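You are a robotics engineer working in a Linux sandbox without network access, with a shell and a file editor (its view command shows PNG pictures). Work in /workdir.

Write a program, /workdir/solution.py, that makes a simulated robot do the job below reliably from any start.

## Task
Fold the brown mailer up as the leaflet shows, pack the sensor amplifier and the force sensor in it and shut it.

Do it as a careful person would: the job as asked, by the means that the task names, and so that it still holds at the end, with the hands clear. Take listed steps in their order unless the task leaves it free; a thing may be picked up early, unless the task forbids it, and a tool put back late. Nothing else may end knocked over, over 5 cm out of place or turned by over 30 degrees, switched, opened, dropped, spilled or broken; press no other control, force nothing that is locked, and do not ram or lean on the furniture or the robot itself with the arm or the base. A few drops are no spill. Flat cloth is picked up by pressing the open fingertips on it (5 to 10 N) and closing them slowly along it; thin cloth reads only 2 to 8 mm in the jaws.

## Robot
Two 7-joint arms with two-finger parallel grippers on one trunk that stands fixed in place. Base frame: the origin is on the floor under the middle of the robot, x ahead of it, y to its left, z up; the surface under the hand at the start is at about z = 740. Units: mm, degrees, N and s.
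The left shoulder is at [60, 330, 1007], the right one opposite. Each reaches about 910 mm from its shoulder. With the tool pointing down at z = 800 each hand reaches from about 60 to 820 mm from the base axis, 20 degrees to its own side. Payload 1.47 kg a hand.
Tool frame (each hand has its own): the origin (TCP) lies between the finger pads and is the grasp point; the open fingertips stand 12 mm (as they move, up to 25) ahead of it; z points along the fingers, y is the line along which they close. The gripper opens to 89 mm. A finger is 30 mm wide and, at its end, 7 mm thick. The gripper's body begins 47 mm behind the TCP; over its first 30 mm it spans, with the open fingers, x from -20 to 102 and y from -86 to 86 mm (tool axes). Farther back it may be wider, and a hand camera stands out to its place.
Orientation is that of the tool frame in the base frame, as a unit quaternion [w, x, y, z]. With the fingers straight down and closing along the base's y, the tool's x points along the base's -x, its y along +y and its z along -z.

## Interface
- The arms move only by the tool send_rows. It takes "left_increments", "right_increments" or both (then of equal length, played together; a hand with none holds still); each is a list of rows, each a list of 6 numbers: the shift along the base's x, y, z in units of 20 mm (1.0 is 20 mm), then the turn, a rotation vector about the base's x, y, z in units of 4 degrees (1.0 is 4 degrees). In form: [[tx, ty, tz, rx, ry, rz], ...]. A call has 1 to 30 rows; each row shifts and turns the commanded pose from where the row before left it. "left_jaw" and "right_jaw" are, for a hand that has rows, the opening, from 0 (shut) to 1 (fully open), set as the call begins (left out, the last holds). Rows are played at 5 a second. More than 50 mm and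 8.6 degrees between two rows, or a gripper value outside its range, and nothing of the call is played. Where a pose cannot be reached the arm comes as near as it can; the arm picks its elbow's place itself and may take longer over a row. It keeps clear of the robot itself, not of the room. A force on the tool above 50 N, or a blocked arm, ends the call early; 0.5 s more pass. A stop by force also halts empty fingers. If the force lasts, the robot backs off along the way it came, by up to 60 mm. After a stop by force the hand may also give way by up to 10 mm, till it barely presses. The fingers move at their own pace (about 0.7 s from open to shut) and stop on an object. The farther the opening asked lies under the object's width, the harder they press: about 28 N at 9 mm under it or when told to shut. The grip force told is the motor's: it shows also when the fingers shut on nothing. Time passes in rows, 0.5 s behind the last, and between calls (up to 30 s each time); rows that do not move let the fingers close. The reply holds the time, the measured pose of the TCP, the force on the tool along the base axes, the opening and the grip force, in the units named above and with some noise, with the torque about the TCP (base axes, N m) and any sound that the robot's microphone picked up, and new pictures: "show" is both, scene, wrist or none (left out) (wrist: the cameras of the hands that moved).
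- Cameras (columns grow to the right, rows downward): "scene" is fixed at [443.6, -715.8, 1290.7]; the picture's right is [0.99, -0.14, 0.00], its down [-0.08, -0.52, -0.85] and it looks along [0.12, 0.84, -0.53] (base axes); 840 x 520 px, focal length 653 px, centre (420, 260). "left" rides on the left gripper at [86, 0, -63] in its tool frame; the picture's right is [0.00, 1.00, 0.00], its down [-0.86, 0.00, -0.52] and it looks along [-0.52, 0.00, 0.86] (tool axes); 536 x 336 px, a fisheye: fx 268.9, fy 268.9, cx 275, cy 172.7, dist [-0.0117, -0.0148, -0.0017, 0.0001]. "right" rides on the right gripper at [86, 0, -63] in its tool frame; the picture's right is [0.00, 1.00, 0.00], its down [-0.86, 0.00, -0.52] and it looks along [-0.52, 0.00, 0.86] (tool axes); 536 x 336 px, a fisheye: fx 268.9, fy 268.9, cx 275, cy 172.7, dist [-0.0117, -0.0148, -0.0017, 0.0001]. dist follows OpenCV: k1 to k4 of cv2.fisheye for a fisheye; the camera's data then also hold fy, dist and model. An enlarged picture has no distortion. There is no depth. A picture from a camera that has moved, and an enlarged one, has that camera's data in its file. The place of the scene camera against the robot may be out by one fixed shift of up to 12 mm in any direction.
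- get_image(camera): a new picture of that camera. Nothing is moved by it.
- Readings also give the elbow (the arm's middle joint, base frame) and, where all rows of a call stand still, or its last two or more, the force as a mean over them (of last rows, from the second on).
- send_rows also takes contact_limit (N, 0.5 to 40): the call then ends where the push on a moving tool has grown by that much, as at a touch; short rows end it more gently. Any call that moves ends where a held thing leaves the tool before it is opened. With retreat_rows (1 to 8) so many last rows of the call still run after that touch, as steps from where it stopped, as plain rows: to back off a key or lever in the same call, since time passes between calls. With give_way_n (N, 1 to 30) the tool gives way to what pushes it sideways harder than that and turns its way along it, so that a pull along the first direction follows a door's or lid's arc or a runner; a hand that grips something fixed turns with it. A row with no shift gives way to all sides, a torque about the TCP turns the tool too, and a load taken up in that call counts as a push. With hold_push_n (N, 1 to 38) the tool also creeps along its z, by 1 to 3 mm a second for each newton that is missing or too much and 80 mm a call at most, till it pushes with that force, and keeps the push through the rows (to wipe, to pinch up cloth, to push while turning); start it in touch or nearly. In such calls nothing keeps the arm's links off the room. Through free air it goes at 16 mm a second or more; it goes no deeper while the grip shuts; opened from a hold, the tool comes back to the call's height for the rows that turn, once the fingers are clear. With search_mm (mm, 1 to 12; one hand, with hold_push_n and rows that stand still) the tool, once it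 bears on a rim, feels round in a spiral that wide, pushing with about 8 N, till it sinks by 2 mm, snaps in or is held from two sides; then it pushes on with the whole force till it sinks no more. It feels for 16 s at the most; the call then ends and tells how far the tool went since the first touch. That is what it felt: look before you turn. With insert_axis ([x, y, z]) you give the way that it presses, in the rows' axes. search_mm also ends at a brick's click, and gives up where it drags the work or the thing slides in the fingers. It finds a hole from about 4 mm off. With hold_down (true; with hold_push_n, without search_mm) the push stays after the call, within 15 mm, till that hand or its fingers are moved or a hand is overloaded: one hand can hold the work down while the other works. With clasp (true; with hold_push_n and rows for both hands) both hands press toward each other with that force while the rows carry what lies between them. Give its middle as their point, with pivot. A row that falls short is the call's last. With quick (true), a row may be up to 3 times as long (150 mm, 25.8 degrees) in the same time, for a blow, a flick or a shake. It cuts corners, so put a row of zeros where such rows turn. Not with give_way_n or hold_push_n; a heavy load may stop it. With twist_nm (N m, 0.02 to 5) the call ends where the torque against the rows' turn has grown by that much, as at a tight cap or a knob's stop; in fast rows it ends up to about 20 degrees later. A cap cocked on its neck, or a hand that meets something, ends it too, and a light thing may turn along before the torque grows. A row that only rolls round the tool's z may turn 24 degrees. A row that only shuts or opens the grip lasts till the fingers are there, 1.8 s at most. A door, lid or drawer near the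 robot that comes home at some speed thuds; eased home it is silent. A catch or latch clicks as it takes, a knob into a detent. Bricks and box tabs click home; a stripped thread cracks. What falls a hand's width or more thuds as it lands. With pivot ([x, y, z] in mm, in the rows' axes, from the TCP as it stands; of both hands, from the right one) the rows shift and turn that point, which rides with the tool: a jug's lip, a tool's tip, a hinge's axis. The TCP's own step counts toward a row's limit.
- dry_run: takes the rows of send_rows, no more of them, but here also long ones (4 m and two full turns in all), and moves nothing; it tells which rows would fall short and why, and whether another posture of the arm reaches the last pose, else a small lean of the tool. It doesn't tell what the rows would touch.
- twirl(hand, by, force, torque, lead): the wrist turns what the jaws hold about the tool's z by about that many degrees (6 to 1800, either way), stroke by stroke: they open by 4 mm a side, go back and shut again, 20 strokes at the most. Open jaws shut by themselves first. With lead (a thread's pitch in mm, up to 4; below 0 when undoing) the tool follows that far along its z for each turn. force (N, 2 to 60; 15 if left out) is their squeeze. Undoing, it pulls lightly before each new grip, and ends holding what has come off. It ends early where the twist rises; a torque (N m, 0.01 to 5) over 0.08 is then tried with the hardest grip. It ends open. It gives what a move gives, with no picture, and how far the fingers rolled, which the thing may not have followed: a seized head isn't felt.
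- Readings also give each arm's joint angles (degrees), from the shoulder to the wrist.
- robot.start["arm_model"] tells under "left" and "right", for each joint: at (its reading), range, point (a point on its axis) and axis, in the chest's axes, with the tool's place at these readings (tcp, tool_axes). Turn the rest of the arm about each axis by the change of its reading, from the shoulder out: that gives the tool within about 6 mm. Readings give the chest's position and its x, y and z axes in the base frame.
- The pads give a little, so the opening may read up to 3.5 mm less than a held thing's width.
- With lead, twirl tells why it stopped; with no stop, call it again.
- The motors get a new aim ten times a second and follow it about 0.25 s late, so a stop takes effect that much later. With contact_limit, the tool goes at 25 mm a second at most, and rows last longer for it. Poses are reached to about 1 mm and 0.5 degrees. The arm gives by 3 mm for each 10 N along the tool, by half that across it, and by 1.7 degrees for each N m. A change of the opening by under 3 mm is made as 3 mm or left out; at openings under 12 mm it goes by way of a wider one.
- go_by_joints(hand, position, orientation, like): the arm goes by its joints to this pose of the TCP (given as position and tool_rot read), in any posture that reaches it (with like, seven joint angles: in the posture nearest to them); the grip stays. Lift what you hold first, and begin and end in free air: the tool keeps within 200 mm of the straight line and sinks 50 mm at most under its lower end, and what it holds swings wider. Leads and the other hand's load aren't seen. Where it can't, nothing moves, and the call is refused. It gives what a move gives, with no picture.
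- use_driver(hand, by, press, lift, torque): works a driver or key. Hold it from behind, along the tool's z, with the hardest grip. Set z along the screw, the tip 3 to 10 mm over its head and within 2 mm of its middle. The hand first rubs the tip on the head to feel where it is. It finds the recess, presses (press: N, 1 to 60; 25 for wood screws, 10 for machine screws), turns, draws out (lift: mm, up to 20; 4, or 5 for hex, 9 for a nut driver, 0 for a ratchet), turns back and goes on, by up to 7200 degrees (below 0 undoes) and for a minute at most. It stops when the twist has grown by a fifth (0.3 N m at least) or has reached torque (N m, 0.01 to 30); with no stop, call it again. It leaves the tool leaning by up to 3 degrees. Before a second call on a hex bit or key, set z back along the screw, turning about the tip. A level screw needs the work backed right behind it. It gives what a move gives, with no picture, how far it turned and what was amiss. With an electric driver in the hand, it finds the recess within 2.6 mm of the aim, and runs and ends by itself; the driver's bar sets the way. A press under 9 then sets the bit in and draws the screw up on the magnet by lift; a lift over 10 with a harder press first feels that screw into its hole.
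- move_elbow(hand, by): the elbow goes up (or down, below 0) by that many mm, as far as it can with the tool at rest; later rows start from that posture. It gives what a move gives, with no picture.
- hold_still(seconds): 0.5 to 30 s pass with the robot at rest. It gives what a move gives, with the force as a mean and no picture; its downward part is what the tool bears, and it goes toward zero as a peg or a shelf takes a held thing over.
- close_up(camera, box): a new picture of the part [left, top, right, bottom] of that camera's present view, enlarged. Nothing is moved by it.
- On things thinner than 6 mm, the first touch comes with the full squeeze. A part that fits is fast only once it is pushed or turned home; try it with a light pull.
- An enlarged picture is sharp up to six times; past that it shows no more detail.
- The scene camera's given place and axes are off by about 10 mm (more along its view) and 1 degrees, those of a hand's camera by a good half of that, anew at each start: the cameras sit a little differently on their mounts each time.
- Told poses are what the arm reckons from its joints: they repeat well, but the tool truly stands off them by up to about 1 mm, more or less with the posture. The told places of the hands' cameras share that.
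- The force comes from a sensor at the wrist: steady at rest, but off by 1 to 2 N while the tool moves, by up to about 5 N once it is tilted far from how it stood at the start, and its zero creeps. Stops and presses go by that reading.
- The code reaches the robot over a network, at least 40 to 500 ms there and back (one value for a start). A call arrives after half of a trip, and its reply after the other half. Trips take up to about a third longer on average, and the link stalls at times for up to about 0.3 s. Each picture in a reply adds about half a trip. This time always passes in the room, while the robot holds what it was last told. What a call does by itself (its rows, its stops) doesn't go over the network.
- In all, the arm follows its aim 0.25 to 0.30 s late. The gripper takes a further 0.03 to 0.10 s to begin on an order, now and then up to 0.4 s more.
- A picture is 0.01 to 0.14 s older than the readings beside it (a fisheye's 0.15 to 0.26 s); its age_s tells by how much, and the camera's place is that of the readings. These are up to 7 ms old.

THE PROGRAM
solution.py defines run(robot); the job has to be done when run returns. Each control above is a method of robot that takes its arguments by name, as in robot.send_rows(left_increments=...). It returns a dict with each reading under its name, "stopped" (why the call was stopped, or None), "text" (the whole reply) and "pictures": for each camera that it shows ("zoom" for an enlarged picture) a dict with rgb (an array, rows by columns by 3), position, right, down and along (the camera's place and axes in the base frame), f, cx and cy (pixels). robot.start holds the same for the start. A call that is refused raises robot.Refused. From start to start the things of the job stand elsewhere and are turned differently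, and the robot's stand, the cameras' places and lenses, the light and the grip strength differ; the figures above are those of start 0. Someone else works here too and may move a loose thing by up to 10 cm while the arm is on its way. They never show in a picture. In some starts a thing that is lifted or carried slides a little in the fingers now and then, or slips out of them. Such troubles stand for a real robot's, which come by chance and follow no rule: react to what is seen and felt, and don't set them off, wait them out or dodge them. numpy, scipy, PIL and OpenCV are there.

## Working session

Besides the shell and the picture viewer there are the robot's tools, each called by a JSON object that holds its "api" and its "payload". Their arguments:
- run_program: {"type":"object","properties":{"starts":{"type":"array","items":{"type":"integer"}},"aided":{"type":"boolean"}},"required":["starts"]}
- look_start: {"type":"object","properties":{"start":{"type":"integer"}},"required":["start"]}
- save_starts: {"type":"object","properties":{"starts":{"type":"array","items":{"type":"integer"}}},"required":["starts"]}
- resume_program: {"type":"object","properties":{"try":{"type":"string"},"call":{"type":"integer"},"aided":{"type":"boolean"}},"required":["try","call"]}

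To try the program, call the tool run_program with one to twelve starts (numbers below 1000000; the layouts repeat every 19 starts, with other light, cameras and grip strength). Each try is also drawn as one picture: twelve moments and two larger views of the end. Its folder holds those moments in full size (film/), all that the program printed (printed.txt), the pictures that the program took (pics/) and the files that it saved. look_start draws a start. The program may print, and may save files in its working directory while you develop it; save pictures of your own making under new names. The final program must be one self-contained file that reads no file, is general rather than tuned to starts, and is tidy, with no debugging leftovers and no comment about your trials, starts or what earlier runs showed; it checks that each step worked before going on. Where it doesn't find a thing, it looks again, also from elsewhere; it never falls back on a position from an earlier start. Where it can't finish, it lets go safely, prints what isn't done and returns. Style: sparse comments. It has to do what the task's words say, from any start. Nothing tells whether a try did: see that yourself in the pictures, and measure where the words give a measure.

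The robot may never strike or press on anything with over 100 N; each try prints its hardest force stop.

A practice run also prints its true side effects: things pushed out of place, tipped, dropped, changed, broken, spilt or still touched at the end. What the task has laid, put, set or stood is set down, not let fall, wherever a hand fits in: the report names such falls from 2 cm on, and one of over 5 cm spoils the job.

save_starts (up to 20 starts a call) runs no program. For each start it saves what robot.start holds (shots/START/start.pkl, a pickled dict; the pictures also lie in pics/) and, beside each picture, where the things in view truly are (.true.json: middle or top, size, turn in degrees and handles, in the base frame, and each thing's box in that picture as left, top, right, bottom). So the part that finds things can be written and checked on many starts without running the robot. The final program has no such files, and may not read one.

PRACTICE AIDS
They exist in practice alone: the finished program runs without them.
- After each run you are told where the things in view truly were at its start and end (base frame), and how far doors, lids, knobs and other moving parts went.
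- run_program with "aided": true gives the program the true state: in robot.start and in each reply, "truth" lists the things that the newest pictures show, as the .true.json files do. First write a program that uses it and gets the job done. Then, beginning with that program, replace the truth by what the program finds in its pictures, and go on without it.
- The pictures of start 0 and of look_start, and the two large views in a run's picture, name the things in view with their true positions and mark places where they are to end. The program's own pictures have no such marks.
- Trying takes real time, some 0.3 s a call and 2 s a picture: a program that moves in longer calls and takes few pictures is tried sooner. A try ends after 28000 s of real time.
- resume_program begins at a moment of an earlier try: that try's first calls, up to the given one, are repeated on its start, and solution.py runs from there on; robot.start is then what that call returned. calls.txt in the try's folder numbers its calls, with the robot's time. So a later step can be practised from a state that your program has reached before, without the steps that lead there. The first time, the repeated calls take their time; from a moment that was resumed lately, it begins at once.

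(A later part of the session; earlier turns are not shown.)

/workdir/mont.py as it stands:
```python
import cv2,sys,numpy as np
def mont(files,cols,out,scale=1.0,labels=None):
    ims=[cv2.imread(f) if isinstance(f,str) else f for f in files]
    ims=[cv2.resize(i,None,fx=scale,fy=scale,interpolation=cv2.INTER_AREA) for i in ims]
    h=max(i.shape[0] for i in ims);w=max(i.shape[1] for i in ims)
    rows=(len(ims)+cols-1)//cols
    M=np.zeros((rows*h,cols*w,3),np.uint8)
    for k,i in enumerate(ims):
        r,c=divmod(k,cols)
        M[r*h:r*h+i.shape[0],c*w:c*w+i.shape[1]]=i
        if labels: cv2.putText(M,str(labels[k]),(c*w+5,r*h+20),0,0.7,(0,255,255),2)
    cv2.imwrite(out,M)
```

```bash
cd /workdir && ls && cat core.py && cat rp.sh
```

```text
core.py
dev.py
devx.py
e1.py
e2.py
e3.py
e4.py
e5.py
e6.py
e7.py
fold.py
geo.py
gr.py
mock.py
mont.py
pics
rect.py
rp.sh
runs
shots
solution.py
start0
v
zm.py
"""Fold the brown mailer, pack the amplifier and the force sensor in it, and shut it."""
import cv2
import numpy as np
from scipy import ndimage
from scipy.optimize import least_squares
from scipy.spatial.transform import Rotation

LEFT, RIGHT = "left", "right"
SIDE = {LEFT: 1, RIGHT: -1}
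OTHER = {LEFT: RIGHT, RIGHT: LEFT}
FINGERS_DOWN = np.diag([-1.0, 1.0, -1.0])
UP = np.array([0.0, 0.0, 1.0])
FULL = 89.0
PLATE = 6.5
CARD = 1.9
TABLE = 740.0
POSTURE = [15, -10, -5, 120, 0, 70, -75]


class Unfinished(Exception):
    pass


def sin(deg):
    return np.sin(np.radians(deg))


def cos(deg):
    return np.cos(np.radians(deg))


def turn(vector_deg):
    return Rotation.from_rotvec(vector_deg, degrees=True).as_matrix()


def turn_between(a, b):
    return Rotation.from_matrix(b @ a.T).as_rotvec(degrees=True)


def about_z(deg):
    return turn([0, 0, deg])


def tip_ahead(width):
    """How far the fingertips stand ahead of the TCP at this opening."""
    return np.sqrt(55.0 ** 2 - (width / 2 - 9) ** 2) - 29.8


def tip_reach(rot, direction, width=0.0):
    """How far the fingertips stand out from their middle in that direction."""
    x, y, z = rot.T @ direction
    return 12 * abs(x) + (width / 2 + PLATE) * abs(y) + 4 * (np.hypot(x, z) - z)


def attitude(yaw, lean=0.0, toward=0.0):
    """Fingers down, rolled by yaw, the wrist leaning toward a compass direction."""
    return turn([-lean * sin(toward), lean * cos(toward), 0]) @ about_z(yaw) @ FINGERS_DOWN


def split_attitude(hand, rot):
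    """Yaw (within the wrist's range), lean and its direction; the inverse of attitude."""
    up = -rot[:, 2]
    lean, toward = np.degrees(np.arccos(np.clip(up[2], -1, 1))), np.degrees(np.arctan2(up[1], up[0]))
    flat = rot.T @ attitude(0, lean, toward)
    yaw = np.degrees(np.arctan2(flat[1, 0], flat[0, 0]))
    return SIDE[hand] * ((SIDE[hand] * yaw + 70) % 360 - 70), lean, toward


def blend(hand, a, b, t):
    (ya, la, ta), (yb, lb, tb) = split_attitude(hand, a[1]), split_attitude(hand, b[1])
    lean = (1 - t) * la * np.array([cos(ta), sin(ta)]) + t * lb * np.array([cos(tb), sin(tb)])
    rot = attitude(ya + t * (yb - ya), np.hypot(*lean), np.degrees(np.arctan2(lean[1], lean[0])))
    tip = (1 - t) * (a[0] + 24 * a[1][:, 2]) + t * (b[0] + 24 * b[1][:, 2])
    return tip - 24 * rot[:, 2], rot


def increments(poses):
    return np.array([np.r_[(b[0] - a[0]) / 20, turn_between(a[1], b[1]) / 4] for a, b in zip(poses, poses[1:])])


class Arms:
    """Turns poses (TCP position, rotation matrix) into rows and keeps track of the commanded poses."""

    def __init__(self, robot):
        self.robot = robot
        self.reading = dict(robot.start)
        self.aim = {hand: self.pose(hand) for hand in SIDE}

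    def pose(self, hand):
        w, x, y, z = self.reading[hand + "_tool_rot"]
        return np.array(self.reading[hand + "_position"], float), Rotation.from_quat([x, y, z, w]).as_matrix()

    def force(self, hand):
        return np.array(self.reading[hand + "_ft_force"], float)

    def width(self, hand):
        return self.reading[hand + "_gripper_width"]

    def shifted(self, hand, by):
        return self.aim[hand][0] + by, self.aim[hand][1]

    def subdivide(self, paths, step):
        poses = {hand: [self.aim[hand]] for hand in paths}
        for i in range(max(map(len, paths.values()))):
            ends = {hand: (poses[hand][-1], path[min(i, len(path) - 1)]) for hand, path in paths.items()}
            count = 1
            while True:
                legs = {hand: [a] + [blend(hand, a, b, k / count) for k in range(1, count)] + [b] for hand, (a, b) in ends.items()}
                rows = np.vstack([increments(leg) for leg in legs.values()])
                size = (np.linalg.norm(rows.reshape(-1, 2, 3), axis=2) / [step / 20, 2.1]).max()
                if size <= 1.001:
                    break
                count = max(count + 1, int(count * size))
            for hand, leg in legs.items():
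                poses[hand] += leg[1:]
        return {hand: path[1:] for hand, path in poses.items()}

    def move(self, paths, jaws=None, step=40.0, **options):
        """Plays the paths of one or both hands together; tells whether they ran to their end."""
        jaws = jaws or {}
        paths = {hand: path if isinstance(path, list) else [path] for hand, path in paths.items()}
        for hand in jaws:
            paths.setdefault(hand, [self.aim[hand]])
        options.update({hand + "_jaw": min(1.0, width / FULL) for hand, width in jaws.items()})
        restarts = 0
        while any(paths.values()):
            paths = self.subdivide(paths, step)
            batch = {hand: path[:30] for hand, path in paths.items()}
            rows = {hand + "_increments": increments([self.aim[hand]] + part).tolist() for hand, part in batch.items()}
            self.reading.update(self.robot.send_rows(**rows, **options))
            stopped = self.reading["stopped"]
            if stopped:
                self.aim.update({hand: self.pose(hand) for hand in batch})
                # Open fingers that were merely pushed apart also count as having let something go.
                if "left the tool" not in stopped or restarts == 2:
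                    return False
                restarts += 1
                misses = sum(np.linalg.norm([pose[0] - self.aim[hand][0] for pose in part], axis=1) for hand, part in batch.items())
                paths = {hand: path[int(np.argmin(misses)):] for hand, path in paths.items()}
            elif all([self.settle(hand, part[-1], "hold_push_n" in options) for hand, part in batch.items()]):
                paths = {hand: path[30:] for hand, path in paths.items()}
            else:
                return False
        return True

    def settle(self, hand, goal, pushing):
        position, rot = self.pose(hand)
        miss, twist = position - goal[0], turn_between(goal[1], rot)
        if pushing:
            self.aim[hand] = position - self.force(hand) * [0.15, 0.15, 0.3], goal[1]
        elif np.linalg.norm(miss) > 6 or np.linalg.norm(twist) > 4:
            self.aim[hand] = position, rot
            return False
        elif np.linalg.norm(self.force(hand)) < 1.5:
            self.aim[hand] = goal[0] + 0.5 * miss, turn(0.5 * twist) @ goal[1]
        else:
            self.aim[hand] = goal
        return True

    def go_by_joints(self, hand, pose):
        """Goes there in the usual posture, whichever way the wrist was wound."""
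        x, y, z, w = Rotation.from_matrix(pose[1]).as_quat()
        self.reading.update(self.robot.go_by_joints(hand=hand, position=list(pose[0]), orientation=[w, x, y, z], like=POSTURE))
        self.aim[hand] = self.pose(hand)

    def wait(self, seconds):
        self.reading.update(self.robot.hold_still(seconds=seconds))

    def grip(self, hand, width):
        self.move({}, {hand: width})

    def press(self, hand, force, path=None, along=(0, 0, -1), rows=5, **options):
        path = path or [self.aim[hand]] * rows
        return self.move({hand: path}, hold_push_n=force, insert_axis=[float(x) for x in along], **options)

    def let_up(self, hand):
        """Ends a press. Its aim lies some way under the surface, so the hand rises straight."""
        self.move({hand: self.shifted(hand, 26 * UP)}, step=20)
        self.aim[hand] = self.pose(hand)

    def back_off(self, hand, by):
        return self.move({hand: self.shifted(hand, -by * self.aim[hand][1][:, 2])})


cat core.py fold.py devx.py $1 > solution.py
```

```bash
cd /workdir && cat fold.py && cat devx.py && cat e6.py
```

```text
FRONT, BACK, WALL = -46.0, 46.2, 57.3
EAR, SIDE_HINGE, OUTER, TOP = 78.3, 80.6, 58.2, 4.8


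class Box:
    """The mailer's frame: u toward the lid, v to the left, z up from the table.

    Points and attitudes are given as for the left hand and are mirrored for the right one.
    """

    def __init__(self):
        self.place = np.zeros(3)

    def to_base(self, point):
        return about_z(self.place[2]) @ np.array(point, float) + [self.place[0], self.place[1], TABLE]

    def from_base(self, point):
        return about_z(-self.place[2]) @ (np.array(point, float) - [self.place[0], self.place[1], TABLE])

    def direction(self, hand, vector):
        return about_z(self.place[2]) @ np.multiply(vector, [1, SIDE[hand], 1])

    def pose(self, hand, point, rot, width=0.0, finger=0):
        """Puts the middle of the fingertips at the point, or with finger=+-1 the end of that pad."""
        position = np.array(point, float) - rot @ [0, finger * width / 2, tip_ahead(width)]
        mirror = np.diag([1.0, SIDE[hand], 1.0])
        return self.to_base(mirror @ position), about_z(self.place[2]) @ mirror @ rot @ mirror

    def touch(self, hand, point, normal, rot, width=0.0):
        """Puts the fingertips against the face that has this point and normal."""
        normal = np.array(normal, float)
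        return self.pose(hand, point + normal * tip_reach(rot, -normal, width), rot, width)


def raised(pose, by):
    return pose[0] + by * UP, pose[1]


def front_point(angle, radius, v, out=0.0):
    return np.array([FRONT - radius * cos(angle) - out * sin(angle), v, CARD / 2 + radius * sin(angle) - out * cos(angle)])


class Work:
    def __init__(self, arms, box):
        self.arms, self.box = arms, box

    def travel(self, goals, jaws=None, height=150):
        """Up to a clear height, across, and down to the goals."""
        paths = {}
        for hand, (position, rot) in goals.items():
            start, start_rot = self.arms.aim[hand]
            level = max(TABLE + height, position[2])
            paths[hand] = [(np.r_[start[:2], max(level, start[2])], start_rot), (np.r_[position[:2], level], rot), (position, rot)]
        return self.arms.move(paths, jaws)

    def unwind(self):
        for hand in sorted(SIDE, key=lambda hand: SIDE[hand] * self.arms.aim[hand][0][1]):
            self.arms.go_by_joints(hand, (np.array([440, 270 * SIDE[hand], 1000.0]), attitude(90 * SIDE[hand])))

    def park_pose(self, hand):
        return self.box.pose(hand, (-10, 240, 150), attitude(90, 20, 90))

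    def hold(self, hand, u, v, rot, force=20, height=150, z=CARD):
        goal = self.box.touch(hand, (u, v, z), UP, rot)
        self.travel({hand: raised(goal, 14)}, {hand: 0}, height)
        self.arms.move({hand: raised(goal, 3)}, step=10)
        self.arms.press(hand, force, rows=4)
        # The arm gives sideways as it presses; take that pull off the card.
        eased = self.arms.shifted(hand, self.arms.force(hand) * [0.3, 0.3, 0])
        self.arms.press(hand, force, [eased] * 3, hold_down=True)

    def pinch_pose(self, hand, v=40, lean=0.0, width=0.0, radius=30):
        return self.box.pose(hand, front_point(90, radius, v), attitude(90, lean, 90), width)

    def raise_front(self, hand, v=40, width=40):
        """Catches the flat front wall by its edge, swings it upright and pinches it."""
        arms, box = self.arms, self.box

        def catch(height, first, angles, then=()):
            start = box.pose(hand, (FRONT - WALL - 4, v, height), attitude(90, 3, 180), width, 1)
            self.travel({hand: raised(start, 6)}, {hand: width}, 20)
            arms.move({hand: start}, step=3)
            arms.press(hand, 5, along=inward, rows=8)
            arc = [(WALL * (cos(first) - cos(angle)) + min(1.3, 0.07 * (angle - first)), WALL * (sin(angle) - sin(first))) for angle in angles]
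            arms.move({hand: [arms.shifted(hand, along * inward + up * UP) for along, up in arc + list(then)]})
            arms.wait(1.5)
            DEV.show('up'); DEV.look('up', (-50, 0, 30))
            return arms.force(hand) @ inward < -0.9

        inward = box.direction(hand, [1, 0, 0])
        for height in (0.5, 0.2, 0.8, 0.0, 0.5, -0.4, 1.1, 0.3):
            caught = catch(height, 0, (11, 23))
            arms.move({hand: arms.shifted(hand, -12 * inward)})
            if caught and catch(height + 0.3, 5, (16, 28, 40, 52, 64, 76), [(50, 42)]):
                break
        else:
            raise Unfinished("the front wall would not come up")
        arms.move({hand: box.pose(hand, front_point(85, 32, v, 1), attitude(90), 26, 1)}, {hand: 26})
        arms.move({hand: self.pinch_pose(hand, v)}, {hand: 14})
        arms.grip(hand, 0)
        arms.let_up(OTHER[hand])
        arms.move({OTHER[hand]: [box.pose(OTHER[hand], (40, 90, 50), attitude(180, 30, 60)), self.park_pose(OTHER[hand])]})
        DEV.show('pinch'); DEV.look('pinch', (-50, 0, 30))

    def carry(self, hand, place, v=40):
        self.arms.move({hand: raised(self.pinch_pose(hand, v), 2)})
        self.box.place = np.array(place, float)
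        self.arms.move({hand: [raised(self.pinch_pose(hand, v), 2), self.pinch_pose(hand, v)]}, step=20)

    def swing(self, hand, angle, v=40):
        """Creases the back wall by swinging the base up over it while the lid is held down."""
        arms, other = self.arms, OTHER[hand]

        def pose(a):
            lean = np.interp(a, [0, 90, 145], [0, 10, 20])
            span = BACK - FRONT - np.interp(a, [30, 70], [0, 0.7])
            hinge = np.array([BACK - span * cos(a), v, CARD / 2 + span * sin(a)])
            return self.box.pose(hand, hinge + 30 * np.array([sin(lean), 0, cos(lean)]), attitude(90, lean, 0))

        self.hold(other, 172, 100, attitude(90, 42, 85), height=60)
        DEV.show('hold')
        arms.move({hand: [pose(a) for a in np.linspace(8, angle, 16)]})
        arms.wait(10)
        DEV.show('swing'); DEV.look('swing', (90, 0, 40), fit=False)
        arms.move({hand: [pose(a) for a in np.linspace(angle, 90, 7)[1:]]})
        arms.let_up(other)
        arms.back_off(other, 90)
        arms.move({hand: [pose(a) for a in np.linspace(80, 0, 9)]})
        DEV.show('down'); DEV.look('down', (0, 0, 50))

    def crease_front(self, hand, angle):
        arms, box, other = self.arms, self.box, OTHER[hand]

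        def pose(a, v, radius=47):
            return box.pose(hand, front_point(a, radius, v, 1), attitude(90, np.interp(a, [90, 130], [0, 14]), 180), 20, 1)

        self.hold(other, 15, 125, attitude(90, 45, 90), 25, height=60)
        arms.move({hand: pose(90, 40, 30)}, {hand: 20})
        arms.move({hand: [pose(88, 40, 45), pose(88, -20, 45)] + [pose(a, -20) for a in np.linspace(100, angle, 6)]}, step=15)
        arms.wait(10)
        DEV.show('front'); DEV.look('front', (0, 0, 30))
        arms.move({hand: [pose(a, -20) for a in np.linspace(angle, 75, 8)[1:]]}, step=15)
        DEV.look('front rest', (0, 0, 30))
        arms.move({hand: self.side_pinch(hand)}, step=15)
        arms.grip(hand, 0)
        arms.let_up(other)

    def side_pinch(self, hand):
        return self.pinch_pose(hand, 38, 34, radius=36)

    def swap_pinch(self, hand):
        """Hands the front wall over to this hand."""
        arms, other = self.arms, OTHER[hand]
        arms.grip(other, 22)
        arms.move({other: [raised(arms.aim[other], 45), self.box.pose(other, (-46, 160, 110), attitude(90, 30, 90))]})
        self.travel({hand: raised(self.side_pinch(hand), 45)}, {hand: 30}, 100)
        arms.move({hand: self.side_pinch(hand)}, step=20)
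        arms.grip(hand, 0)

    def fold_ear(self, hand, end, angle):
        """Over-folds the front (end=-1) or the back (end=1) ear so that it stays along the side."""
        rot = attitude(0, 48, 90)
        hinge = np.array([FRONT if end < 0 else BACK + 1.5, EAR, 14])

        def pose(a, gap=0.0):
            along, normal = np.array([-end * sin(a), cos(a), 0]), np.array([end * cos(a), sin(a), 0])
            radius = np.interp(a, [0, 60, 90, 145], [27, 22, 29, 34])
            return self.box.touch(hand, hinge + radius * along + (CARD / 2 + gap) * normal, normal, rot)

        self.travel({hand: self.box.pose(hand, (end * 76, 135, 24), rot)}, {hand: 0}, 24)
        self.arms.move({hand: [pose(0, 12)] + [pose(a) for a in np.linspace(0, angle, 11)]})
        self.arms.wait(2)
        DEV.show('ear'); DEV.look('ear', (0, 60 * SIDE[hand], 30), 120, fit=False)
        self.arms.move({hand: [pose(a) for a in np.linspace(angle, 70, 5)[1:]] + [self.box.pose(hand, (end * 10, 135, 24), rot)]})
        DEV.look('ear rest', (0, 60 * SIDE[hand], 30), 120, fit=False)

    def roll_side(self, hand):
        """Raises the side wall, rolls its inner half over the ears and presses the tab into its slot."""
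        arms, box, other = self.arms, self.box, OTHER[hand]
        steep = attitude(0, 48, 90)

        def chain(outer, inner, radius=36):
            top = np.array([0, SIDE_HINGE + OUTER * cos(outer) + TOP * cos((outer + inner) / 2), OUTER * sin(outer) + TOP * sin((outer + inner) / 2)])
            return top + radius * np.array([0, cos(inner), sin(inner)]), np.array([0, sin(inner), -cos(inner)])

        def fork(point, lean, width):
            return box.pose(hand, point, attitude(0, lean, 90), width, -1)

        upright = self.side_pinch(other)
        pivot, tilt = box.to_base([0, -SIDE[hand] * SIDE_HINGE, 0]), turn(box.direction(hand, [12 * SIDE[hand], 0, 0]))
        self.travel({hand: box.pose(hand, (0, 225, 12), steep)}, {hand: 0}, 60)
        arms.move({other: (pivot + tilt @ (upright[0] - pivot), tilt @ upright[1])}, step=15)
        arms.move({hand: box.pose(hand, (0, 180, 12), steep)}, step=20)
        DEV.look('under', (0, 120 * SIDE[hand], 30), fit=False)
        arms.move({other: upright}, step=15)
        arms.move({hand: [box.touch(hand, *chain(outer, 1.8 * outer), steep) for outer in (20, 30, 40, 50)]})
        DEV.show('half'); DEV.look('half', (0, 100 * SIDE[hand], 50), fit=False)

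        def lead(outer, inner, lean, width):
            point, normal = chain(outer, inner)
            return fork(point + normal + [0, PLATE * abs(normal[1]), 0], lean, width)

        arms.move({hand: lead(50, 90, 45, 28)}, {hand: 28})
        arms.move({hand: lead(50, 90, 45, 56)}, {hand: 56})
        arms.move({hand: [lead(62, 112, 42, 56), lead(74, 135, 38, 56), lead(84, 158, 32, 56), fork((0, 38, 61), 25, 56)]}, step=20)
        DEV.show('over'); DEV.look('over', (0, 70 * SIDE[hand], 50), 120, fit=False)
        for v, z, lean, width in ((39, 50, 20, 47), (44, 37, 12, 40), (56, 26, 5, 27), (67, 22, 0, 16)):
            arms.move({hand: fork((0, v, z), lean, width)}, {hand: width}, step=10)
            DEV.show('in'); DEV.look('in', (0, 70 * SIDE[hand], 40), 120, fit=False)
        arms.move({hand: box.pose(hand, (0, 78.2, 20), attitude(0))}, {hand: 0})
        arms.wait(0.5)
        DEV.sounds(); DEV.show('shut'); DEV.look('shut', (0, 70 * SIDE[hand], 40), 120, fit=False)
        arms.grip(hand, 24)
        arms.move({hand: raised(arms.aim[hand], 60)})
        DEV.look('open', (0, 70 * SIDE[hand], 40), 120, fit=False)



np.set_printoptions(precision=1, suppress=True, linewidth=200)
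from scipy.spatial import cKDTree
def short(n):
    return n[13:].replace('left ', 'L').replace('right ', 'R').replace(' wall', '').replace('wall ', '').replace('front ear', 'fe').replace('back ear', 'be').replace('lid wing', 'wing').replace(' flap', '')
FIX={'front wall':(-46,0),'back wall':(46.2,0),'left outer wall':(0,80.7),'right outer wall':(0,-80.7)}
def hand_points(w):
    t=tip_ahead(w);B=[((-20,20),(-50,50),(-80,-47)),((-37,37),(-50,50),(-165,-80)),((-57,-30),(-16,16),(-122,-77)),((79,105),(-13,13),(-93,-67)),((-42,42),(-42,42),(-290,-165))]
    for s in (1,-1):
        for x,a,b,d0,d1 in ((14,0,6.5,0,39),(9,0,12.5,7,42),(14,0,18,42,55),(14,10,50,60,72)):
            B.append(((-x,x),sorted((s*(w/2+a),s*(w/2+b))),(t-d1,t-d0)))
    return np.vstack([np.stack(np.meshgrid(*[np.linspace(a,b,2+int((b-a)/14)) for a,b in box]),-1).reshape(-1,3) for box in B])
class Dev:
    def __init__(s, robot, arms, box):
        s.r=robot; s.a=arms; s.box=box; s.cam=None; s.T={}; s.gap=999; s.slack=999; s.near=999; s.quiet=False; s.strict=True
        for t in robot.start.get('truth') or []: s.T[t['name']]=t
        if 'brown mailer' in s.T: s.fit(list(s.T.values()))
        om=arms.move
        def move(paths,jaws=None,**k):
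            s.check(paths,jaws or {})
            ok=om(paths,jaws,**k)
            if not ok and (s.strict or arms.reading['stopped']): print('   !! move', list(paths), (arms.reading['stopped'] or 'astray')[:140], [(arms.pose(h)[0]-(p[-1] if isinstance(p,list) else p)[0]) for h,p in paths.items()], arms.reading['text'].split('chest axes')[-1].split('\n')[1:3] if not arms.reading['stopped'] else '')
            s.sounds()
            if not ok and s.strict and 'contact_limit' not in k:
                print([arms.reading[h+'_joint angles'] for h in paths]);s.look('failed');raise Unfinished('move')
            return ok
        arms.move=move
        ol=arms.let_up
        def let_up(h):
            st=s.strict;s.strict=False;ol(h);s.strict=st
        arms.let_up=let_up
    def sounds(s):
        extra=[l[:120] for l in s.a.reading['text'].split('\n') if 'sound' in l or 'click' in l or 'thud' in l or 'hear' in l]
        if extra: print('   ',extra)
    def check(s,paths,jaws):
        if not paths: return
        P=s.a.subdivide({h:p if isinstance(p,list) else [p] for h,p in paths.items()},40)
        H={h:hand_points(jaws.get(h,s.a.width(h))) for h in SIDE}
        for i in range(len(list(P.values())[0])):
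            q={h:P[h][i] if h in P else s.a.aim[h] for h in SIDE}
            if np.linalg.norm(q[LEFT][0]-q[RIGHT][0])<330:
                W={h:H[h]@q[h][1].T+q[h][0] for h in SIDE}
                s.gap=min(s.gap,cKDTree(W[LEFT]).query(W[RIGHT],distance_upper_bound=100)[0].min())
            for h in P:
                z=q[h][1][:,2];d=q[h][0]-247*z-[60,330*SIDE[h],1007];al=d@z
                s.slack=min(s.slack,640-np.hypot(al,np.sqrt(d@d-al*al)-76));s.near=min(s.near,d[0]+60)
    def fit(s,T):
        A=[];B=[];m=None
        for t in T:
            if t['name']=='brown mailer': m=t;A.append((0,0));B.append(t['centre'][:2])
            n=t['name'][13:]
            if n in FIX: A.append(FIX[n]);B.append(t['pivot'][:2])
        if m is None: return
        A=np.array(A,float);B=np.array(B,float);a=(m['yaw']+180)%180-90
        if len(A)>2:
            x=A-A.mean(0);y=B-B.mean(0)
            a2=np.degrees(np.arctan2((x[:,0]*y[:,1]-x[:,1]*y[:,0]).sum(),(x*y).sum()))
            a=np.clip((a+a2)/2,a-.5,a+.5)
        o=(B-A@about_z(a)[:2,:2].T).mean(0)
        s.box.place=np.array([o[0],o[1],a])
    def look(s,tag='',p=(0,0,30),r=170,fit=True):
        if s.quiet: return
        if s.cam is None: s.cam=(s.r.start.get('pictures') or {}).get('scene') or s.r.get_image(camera='scene')['pictures']['scene']
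        c=s.cam
        d=s.box.to_base(p)-c['position'];z=d@c['along']
        x=c['cx']+c['f']*(d@c['right'])/z;y=c['cy']+c['f']*(d@c['down'])/z;k=c['f']*r/z
        rep=s.r.close_up(camera='scene',box=[int(b) for b in (max(0,x-k),max(0,y-k*.62),min(840,x+k),min(520,y+k*.62))])
        s.tell(tag,rep,fit)
    def cam_look(s,tag,h,fit=False):
        if not s.quiet: s.tell(tag,s.r.get_image(camera=h),fit)
    def tell(s,tag,rep,fit):
        T=rep.get('truth') or []
        for t in T: s.T[t['name']]=t
        old=s.box.place.copy();s.fit(T);new=s.box.place.copy()
        if not fit: s.box.place=old
        tilt=[t['tilt'] for t in T if t['name']=='brown mailer']
        print(tag,'|',' '.join('%s %.0f'%(short(t['name']),t['now']) for t in sorted(T,key=lambda t:short(t['name'])) if 'now' in t and abs(t['now'])>1.5),'| d',new-old,'tilt %s'%tilt[0] if tilt and tilt[0] else '')
    def ang(s,n):
        return s.T['brown mailer '+n]['now']
    def show(s,tag='',hands=(LEFT,RIGHT)):
        o=[]
        for h in hands:
            p,R=s.a.pose(h);w=s.a.width(h)
            o.append('%s %s F%s w%.0f'%(h[0].upper(),s.box.from_base(p+tip_ahead(w)*R[:,2]),about_z(-s.box.place[2])@s.a.force(h),w))
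        print(tag,*o,'gap %.0f slack %.0f near %.0f'%(s.gap,s.slack,s.near));s.gap=s.slack=s.near=999
def run(robot):
    global DEV
    a=Arms(robot);box=Box();w=Work(a,box);DEV=d=Dev(robot,a,box)
    try: main(robot,a,box,w,d)
    except Unfinished as e: print('UNFINISHED',e)
def main(robot,a,box,w,d):
    w.unwind()
    w.travel({RIGHT:w.park_pose(RIGHT),LEFT:w.park_pose(LEFT)})
    w.hold(LEFT,25,-25,attitude(180,35,30),28,height=60)
    d.show('hold');d.look('hold')
    w.raise_front(RIGHT)
    w.carry(RIGHT,(470,-50,0))
    d.look('carried')
    w.swing(RIGHT,144)
    w.crease_front(RIGHT,145)
    d.show('re');d.look('repinched')
    w.fold_ear(LEFT,1,146)
    w.fold_ear(LEFT,-1,146)
    w.swap_pinch(LEFT)
    d.show('swap');d.look('swap')
    w.fold_ear(RIGHT,1,146)
    w.fold_ear(RIGHT,-1,146)
    w.roll_side(RIGHT)
```

```bash
cd /workdir && cat runs/022*/printed.txt | cut -c1-260; ls runs/022*/pics | wc -l; cat zm.py; cat mock.py; wc -l runs/022*/calls.txt
```

```text
hold L [ 28.  -26.9   8.8] F[-2.8  3.1 27.3] w0 R [ -10.2 -244.2  161.5] F[ 0.4  0.  -0.4] w89 gap 999 slack 29 near 440
hold |  | d [ 2.1 -1.9 -0.1] 
up L [ 26.4 -25.4   8.8] F[-1.3  2.3 26.6] w0 R [-77.2 -40.4  23.5] F[-5.9 -0.   0.5] w41 gap 45 slack 269 near 391
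up | front 22 | d [ 0.8 -0.4  0.2] 
up L [ 26.1 -25.1   8.7] F[-1.8  2.  28. ] w0 R [-30.  -39.8  44.3] F[-0.9 -0.2  0.1] w40 gap 15 slack 264 near 391
up | front 86 | d [-0.  -0.2  0. ] 
up L [ 26.3 -25.    8.7] F[-1.4  1.8 27.8] w0 R [-74.9 -40.   23.6] F[0.1 0.  0.1] w40 gap 14 slack 263 near 392
up | front 31 | d [ 0.2 -0.   0.1] 
up L [ 26.2 -25.1   8.7] F[-0.8  1.3 27.5] w0 R [-76.7 -41.   23.2] F[-3.6 -0.   1.9] w40 gap 46 slack 302 near 392
up | front 27 | d [ 0.6 -0.2  0. ] 
up L [ 25.8 -24.9   8.6] F[-0.7  2.1 27.7] w0 R [-30.  -40.9  44.4] F[-1.1 -0.7  0.3] w40 gap 13 slack 262 near 391
up | front 86 | d [-0.  -0.2  0.6] 
pinch L [ -9.8 239.9 150.4] F[-0.1 -0.1  0. ] w0 R [-45.  -39.8  30.7] F[ 0.  -0.2  0.7] w2 gap 19 slack 27 near 449
pinch | front 90 | d [1.2 1.  0.1] 
carried | front 90 | d [-0.  1.  0.] 
hold L [173.3  98.8  11.1] F[-4.1  1.7 18.7] w0 R [-45.1 -40.6  31.3] F[2.4 1.3 0.4] w2 gap 999 slack 106 near 424
swing L [173.9  98.8  11.1] F[-3.5  1.6 19.5] w0 R [131.1 -42.3  86.4] F[ 0.8 -3.5  3.7] w2 gap 27 slack 28 near 430
swing | Louter -2 Router -2 front -31 | d [105.5  -1.7   0. ] tilt 141
down L [175.2 160.7  90.3] F[ 0.2  0.  -0.2] w0 R [-45.9 -40.5  31.2] F[0.  0.1 1.1] w2 gap 35 slack 43 near 424
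down | back 72 front 90 | d [-0.2  0.4  0.2] 
front L [ 16.5 124.8  11.9] F[-2.6  1.1 23.5] w0 R [ 1.3 20.2 31.6] F[-0.5  0.4  3.2] w20 gap 14 slack 113 near 400
front | Lfe -4 Ltop 2 Rfe -4 back 72 front 142 | d [ 2. -1.  0.] 
front rest | Ltop 2 back 72 front 84 | d [0. 0. 0.] 
re L [  9.8 127.9  24.5] F[ 0.3  0.1 -0.3] w0 R [-46.2 -38.   36.4] F[ 0.8 -0.4 -0.4] w2 gap 15 slack 236 near 402
repinched | back 72 front 90 | d [-0.6 -0.   0. ] 
ear L [16.2 58.8 14. ] F[ 0.2  0.8 -0.3] w0 R [-45.1 -38.   36.8] F[ 1.2 -1.2 -0.4] w2 gap 94 slack 217 near 480
ear | Lbe 141 Lwing 73 back 75 front 90 | d [ 0.8  0.  -0.1] 
ear rest | Lbe 80 Lwing 39 back 75 front 90 | d [ 0.6  0.4 -0. ] 
ear L [-14.1  58.5  14.6] F[ 0.6  0.5 -0.1] w0 R [-45.5 -37.8  36.5] F[ 0.5 -0.5 -0.3] w2 gap 85 slack 262 near 394
ear | Lbe 80 Lfe 145 Lwing 39 back 75 front 90 | d [-0.2  0.4  0.6] 
ear rest | Lbe 80 Lfe 82 Lwing 39 back 75 front 90 | d [ 0.6  0.4 -0. ] 
swap L [-46.1  38.2  36. ] F[-0.2  0.1 -0.2] w2 R [ -46.3 -159.3  109.7] F[ 0.8 -0.1 -0.3] w22 gap 95 slack 293 near 424
swap | Lbe 80 Lfe 82 Lwing 39 back 74 front 90 | d [-0.2  0.7 -0.2] 
ear L [-45.7  37.4  36.1] F[ 0.7  0.7 -0.1] w2 R [ 15.5 -58.3  14.1] F[ 0.9 -1.  -0.4] w0 gap 93 slack 222 near 426
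ear | Lbe 80 Lfe 82 Lwing 39 Rbe 142 Rwing 94 back 82 front 90 | d [0.2 0.5 0.2] 
ear rest | Lbe 80 Lfe 82 Lwing 39 Rbe 80 Rwing 50 back 80 front 90 | d [ 0.  -0.1  0. ] 
ear L [-46.   37.3  36.1] F[-0.5 -0.  -0.2] w2 R [-13.5 -58.7  14.3] F[ 2.4 -0.3 -0.6] w0 gap 84 slack 271 near 395
ear | Lbe 80 Lfe 82 Lwing 39 Rbe 80 Rfe 144 Rwing 50 back 80 front 90 | d [-0.8 -0.1 -0.1] 
ear rest | Lbe 80 Lfe 82 Lwing 39 Rbe 80 Rfe 81 Rwing 50 back 80 front 90 | d [ 0.  -0.1  0. ] 
under | Lbe 80 Lfe 82 Louter 11 Lwing 39 back 79 front 90 | d [0.2 3.9 0.1] tilt 12
half L [-45.7  38.4  36.7] F[-0.3  0.2 -0.1] w2 R [   0.  -124.6   85.5] F[ 1.9 -0.4 -0.9] w0 gap 94 slack 273 near 425
half | Lbe 80 Lfe 82 Rbe 81 Rfe 87 Rinner 7 Router 60 Rtop 8 Rwing 50 back 78 front 90 | d [ 0.2  1.1 -0.1] 
over L [-45.5  38.2  36.6] F[ 0.4  0.4 -0.5] w2 R [ -0.2 -63.1  49.8] F[ 0.8 -0.2  0.4] w56 gap 40 slack 291 near 471
over | Lbe 80 Lfe 82 Rbe 89 Rfe 89 Rinner 10 Router 89 Rtop 79 Rwing 62 back 70 front 90 | d [ 0.8  0.9 -0.1] 
in L [-45.6  38.1  36.5] F[ 0.4 -0.3 -0.6] w2 R [  0.5 -61.   41.4] F[0.7 0.1 0.4] w47 gap 46 slack 285 near 471
in | Lbe 80 Lfe 82 Rbe 89 Rfe 89 Rinner 11 Router 89 Rtop 95 Rwing 62 back 70 front 90 | d [ 0.8  0.9 -0.1] 
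in L [-45.8  38.   36.4] F[-0.2 -0.3 -0.8] w2 R [ -0.2 -63.7  32.5] F[0.8 0.3 0.9] w40 gap 44 slack 274 near 471
in | Lbe 80 Lfe 82 Rbe 89 Rfe 89 Rinner 29 Router 89 Rtop 96 Rwing 60 back 70 front 90 | d [0.  0.9 0. ] 
in L [-45.4  38.   36.6] F[ 0.6 -0.8 -0.8] w2 R [  0.3 -69.   26.3] F[0.5 0.4 4.1] w26 gap 35 slack 263 near 471
in | Lbe 80 Lfe 82 Rbe 89 Rfe 89 Rinner 46 Router 90 Rtop 102 Rwing 68 back 66 front 90 | d [1.  0.9 0. ] 
in L [-45.6  37.7  36.3] F[ 0.6 -1.5 -1.6] w2 R [  0.8 -73.1  24.5] F[-0.   1.7  5.6] w16 gap 29 slack 255 near 471
in | Lbe 80 Lfe 82 Rbe 89 Rfe 89 Rinner 59 Router 90 Rtop 103 Rwing 75 back 64 front 90 | d [1.  0.9 0. ] 
   !! move ['right'] astray [array([0.6, 3.5, 5. ])] []
[[-42.2, 42.3, 71.2, 127.2, -54.5, 50.7, -116.0]]
failed | Lbe 80 Lfe 82 Rbe 89 Rfe 89 Rinner 73 Router 89 Rtop 94 Rwing 72 back 65 front 90 | d [1.  0.9 0. ] 
UNFINISHED move
66
import sys,glob
from mont import *
d=sorted(glob.glob('runs/*'))[-1] if len(sys.argv)<2 or sys.argv[1]=='-' else glob.glob('runs/%03d*'%int(sys.argv[1]))[0]
f=[x for x in sorted(glob.glob(d+'/pics/*.png')) if '/000_' not in x]
if len(sys.argv)>4: f=eval('f[%s]'%sys.argv[4]) if ':' in sys.argv[4] else [f[int(i)] for i in sys.argv[4].split(',')]
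cols=int(sys.argv[2]) if len(sys.argv)>2 else 3
sc=float(sys.argv[3]) if len(sys.argv)>3 else 0.6
mont(f,cols,'v/a.png',sc,[x.split('/')[-1][:-4] for x in f]);print(d,len(f))
import sys,pickle,json,numpy as np,importlib.util
from scipy.spatial.transform import Rotation as Ro
class Mock:
    class Refused(Exception): pass
    def __init__(s,i):
        s.start=pickle.load(open(f'shots/{i}/start.pkl','rb'))
        s.start['truth']=[t for c in ['left','right','scene'] for t in json.load(open(f'shots/{i}/pics/000_{c}.true.json'))['things']]
        s.s={k:v for k,v in s.start.items() if k not in('truth','pictures')};s.s['text']='';s.s['right_ft_force']=s.s['left_ft_force']=[-1,0,0];s.n=0;s.rows=0
    def send_rows(s,**k):
        s.n+=1
        for h in('left','right'):
            if h+'_increments' not in k: continue
            R=np.array(k[h+'_increments']);assert 1<=len(R)<=30
            assert np.linalg.norm(R[:,:3],axis=1).max()<=2.5 and np.linalg.norm(R[:,3:],axis=1).max()<=2.15
            w,x,y,z=s.s[h+'_tool_rot'];r=Ro.from_quat([x,y,z,w])
            for q in R: r=Ro.from_rotvec(q[3:]*4,degrees=True)*r
            x,y,z,w=r.as_quat();s.s[h+'_tool_rot']=[w,x,y,z];s.s[h+'_position']=list(np.array(s.s[h+'_position'])+R[:,:3].sum(0)*20)
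            if h+'_jaw' in k: s.s[h+'_gripper_width']=89*k[h+'_jaw']
        s.rows+=len(R)
        return dict(s.s)
    def go_by_joints(s,hand,position,orientation,like=None):
        s.s[hand+'_position']=position;s.s[hand+'_tool_rot']=orientation;return dict(s.s)
    def hold_still(s,seconds): return dict(s.s)
    def close_up(s,**k): return dict(s.s)
    def get_image(s,**k): return dict(s.s,pictures=s.start['pictures'])
if __name__=='__main__':
    sp=importlib.util.spec_from_file_location('sol','solution.py');m=importlib.util.module_from_spec(sp);sp.loader.exec_module(m)
    m.Dev.tell=lambda *a:None;m.Dev.ang=lambda *a:0.
    r=Mock(int(sys.argv[1]));m.run(r);print(r.n,'calls',r.rows,'rows')
128 runs/022_start11/calls.txt
```

View /workdir/start0/pics/000_scene.png

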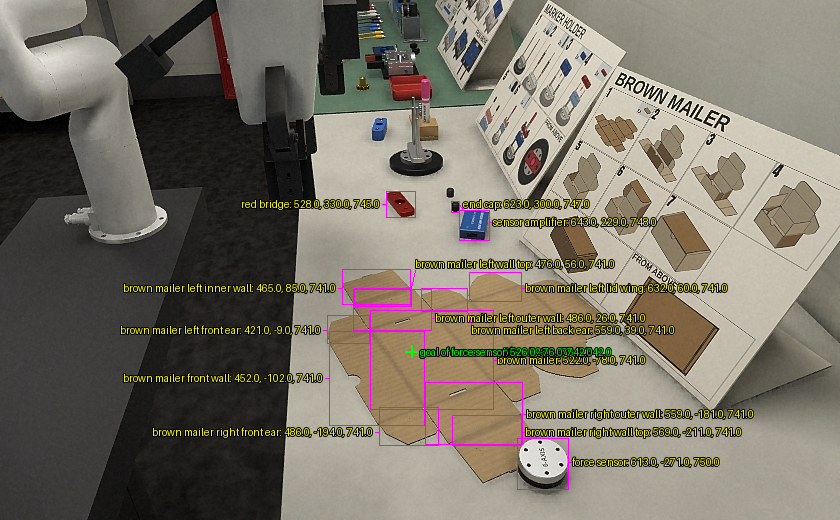

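```bash
cd /workdir && python3 zm.py 22 3 0.6 -9: && cat runs/022*/calls.txt | cut -c1-110 | sed -n 45,128p | grep -v close_up | head -70
```

```text
runs/022_start11 9
45 74.8 s send_rows
46 75.9 s send_rows
47 80.0 s send_rows
49 81.2 s send_rows
50 82.5 s send_rows
52 85.1 s send_rows
53 86.2 s send_rows
54 87.8 s send_rows
55 89.0 s send_rows
56 93.0 s send_rows
57 103.7 s hold_still
59 105.9 s send_rows
60 107.1 s send_rows
61 108.5 s send_rows
62 111.0 s send_rows
64 113.5 s send_rows
65 114.6 s send_rows
66 116.1 s send_rows
67 117.4 s send_rows
68 118.9 s send_rows
69 122.0 s send_rows
70 132.7 s hold_still
72 135.2 s send_rows
74 137.2 s send_rows
75 138.3 s send_rows
76 139.4 s send_rows
78 143.2 s send_rows
79 146.5 s send_rows
80 149.2 s hold_still
82 151.6 s send_rows
84 153.6 s send_rows
85 156.7 s send_rows
86 159.4 s hold_still
88 161.6 s send_rows
90 163.1 s send_rows
91 165.8 s send_rows
92 169.3 s send_rows
93 170.6 s send_rows
94 171.9 s send_rows
96 176.2 s send_rows
97 179.4 s send_rows
98 182.1 s hold_still
100 184.4 s send_rows
102 186.4 s send_rows
103 189.5 s send_rows
104 192.2 s hold_still
106 194.4 s send_rows
108 196.5 s send_rows
109 197.6 s send_rows
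110 199.7 s send_rows
112 201.3 s send_rows
113 202.8 s send_rows
115 204.0 s send_rows
116 205.4 s send_rows
117 208.4 s send_rows
119 210.9 s send_rows
121 212.7 s send_rows
123 214.4 s send_rows
125 216.2 s send_rows
127 218.0 s send_rows
```

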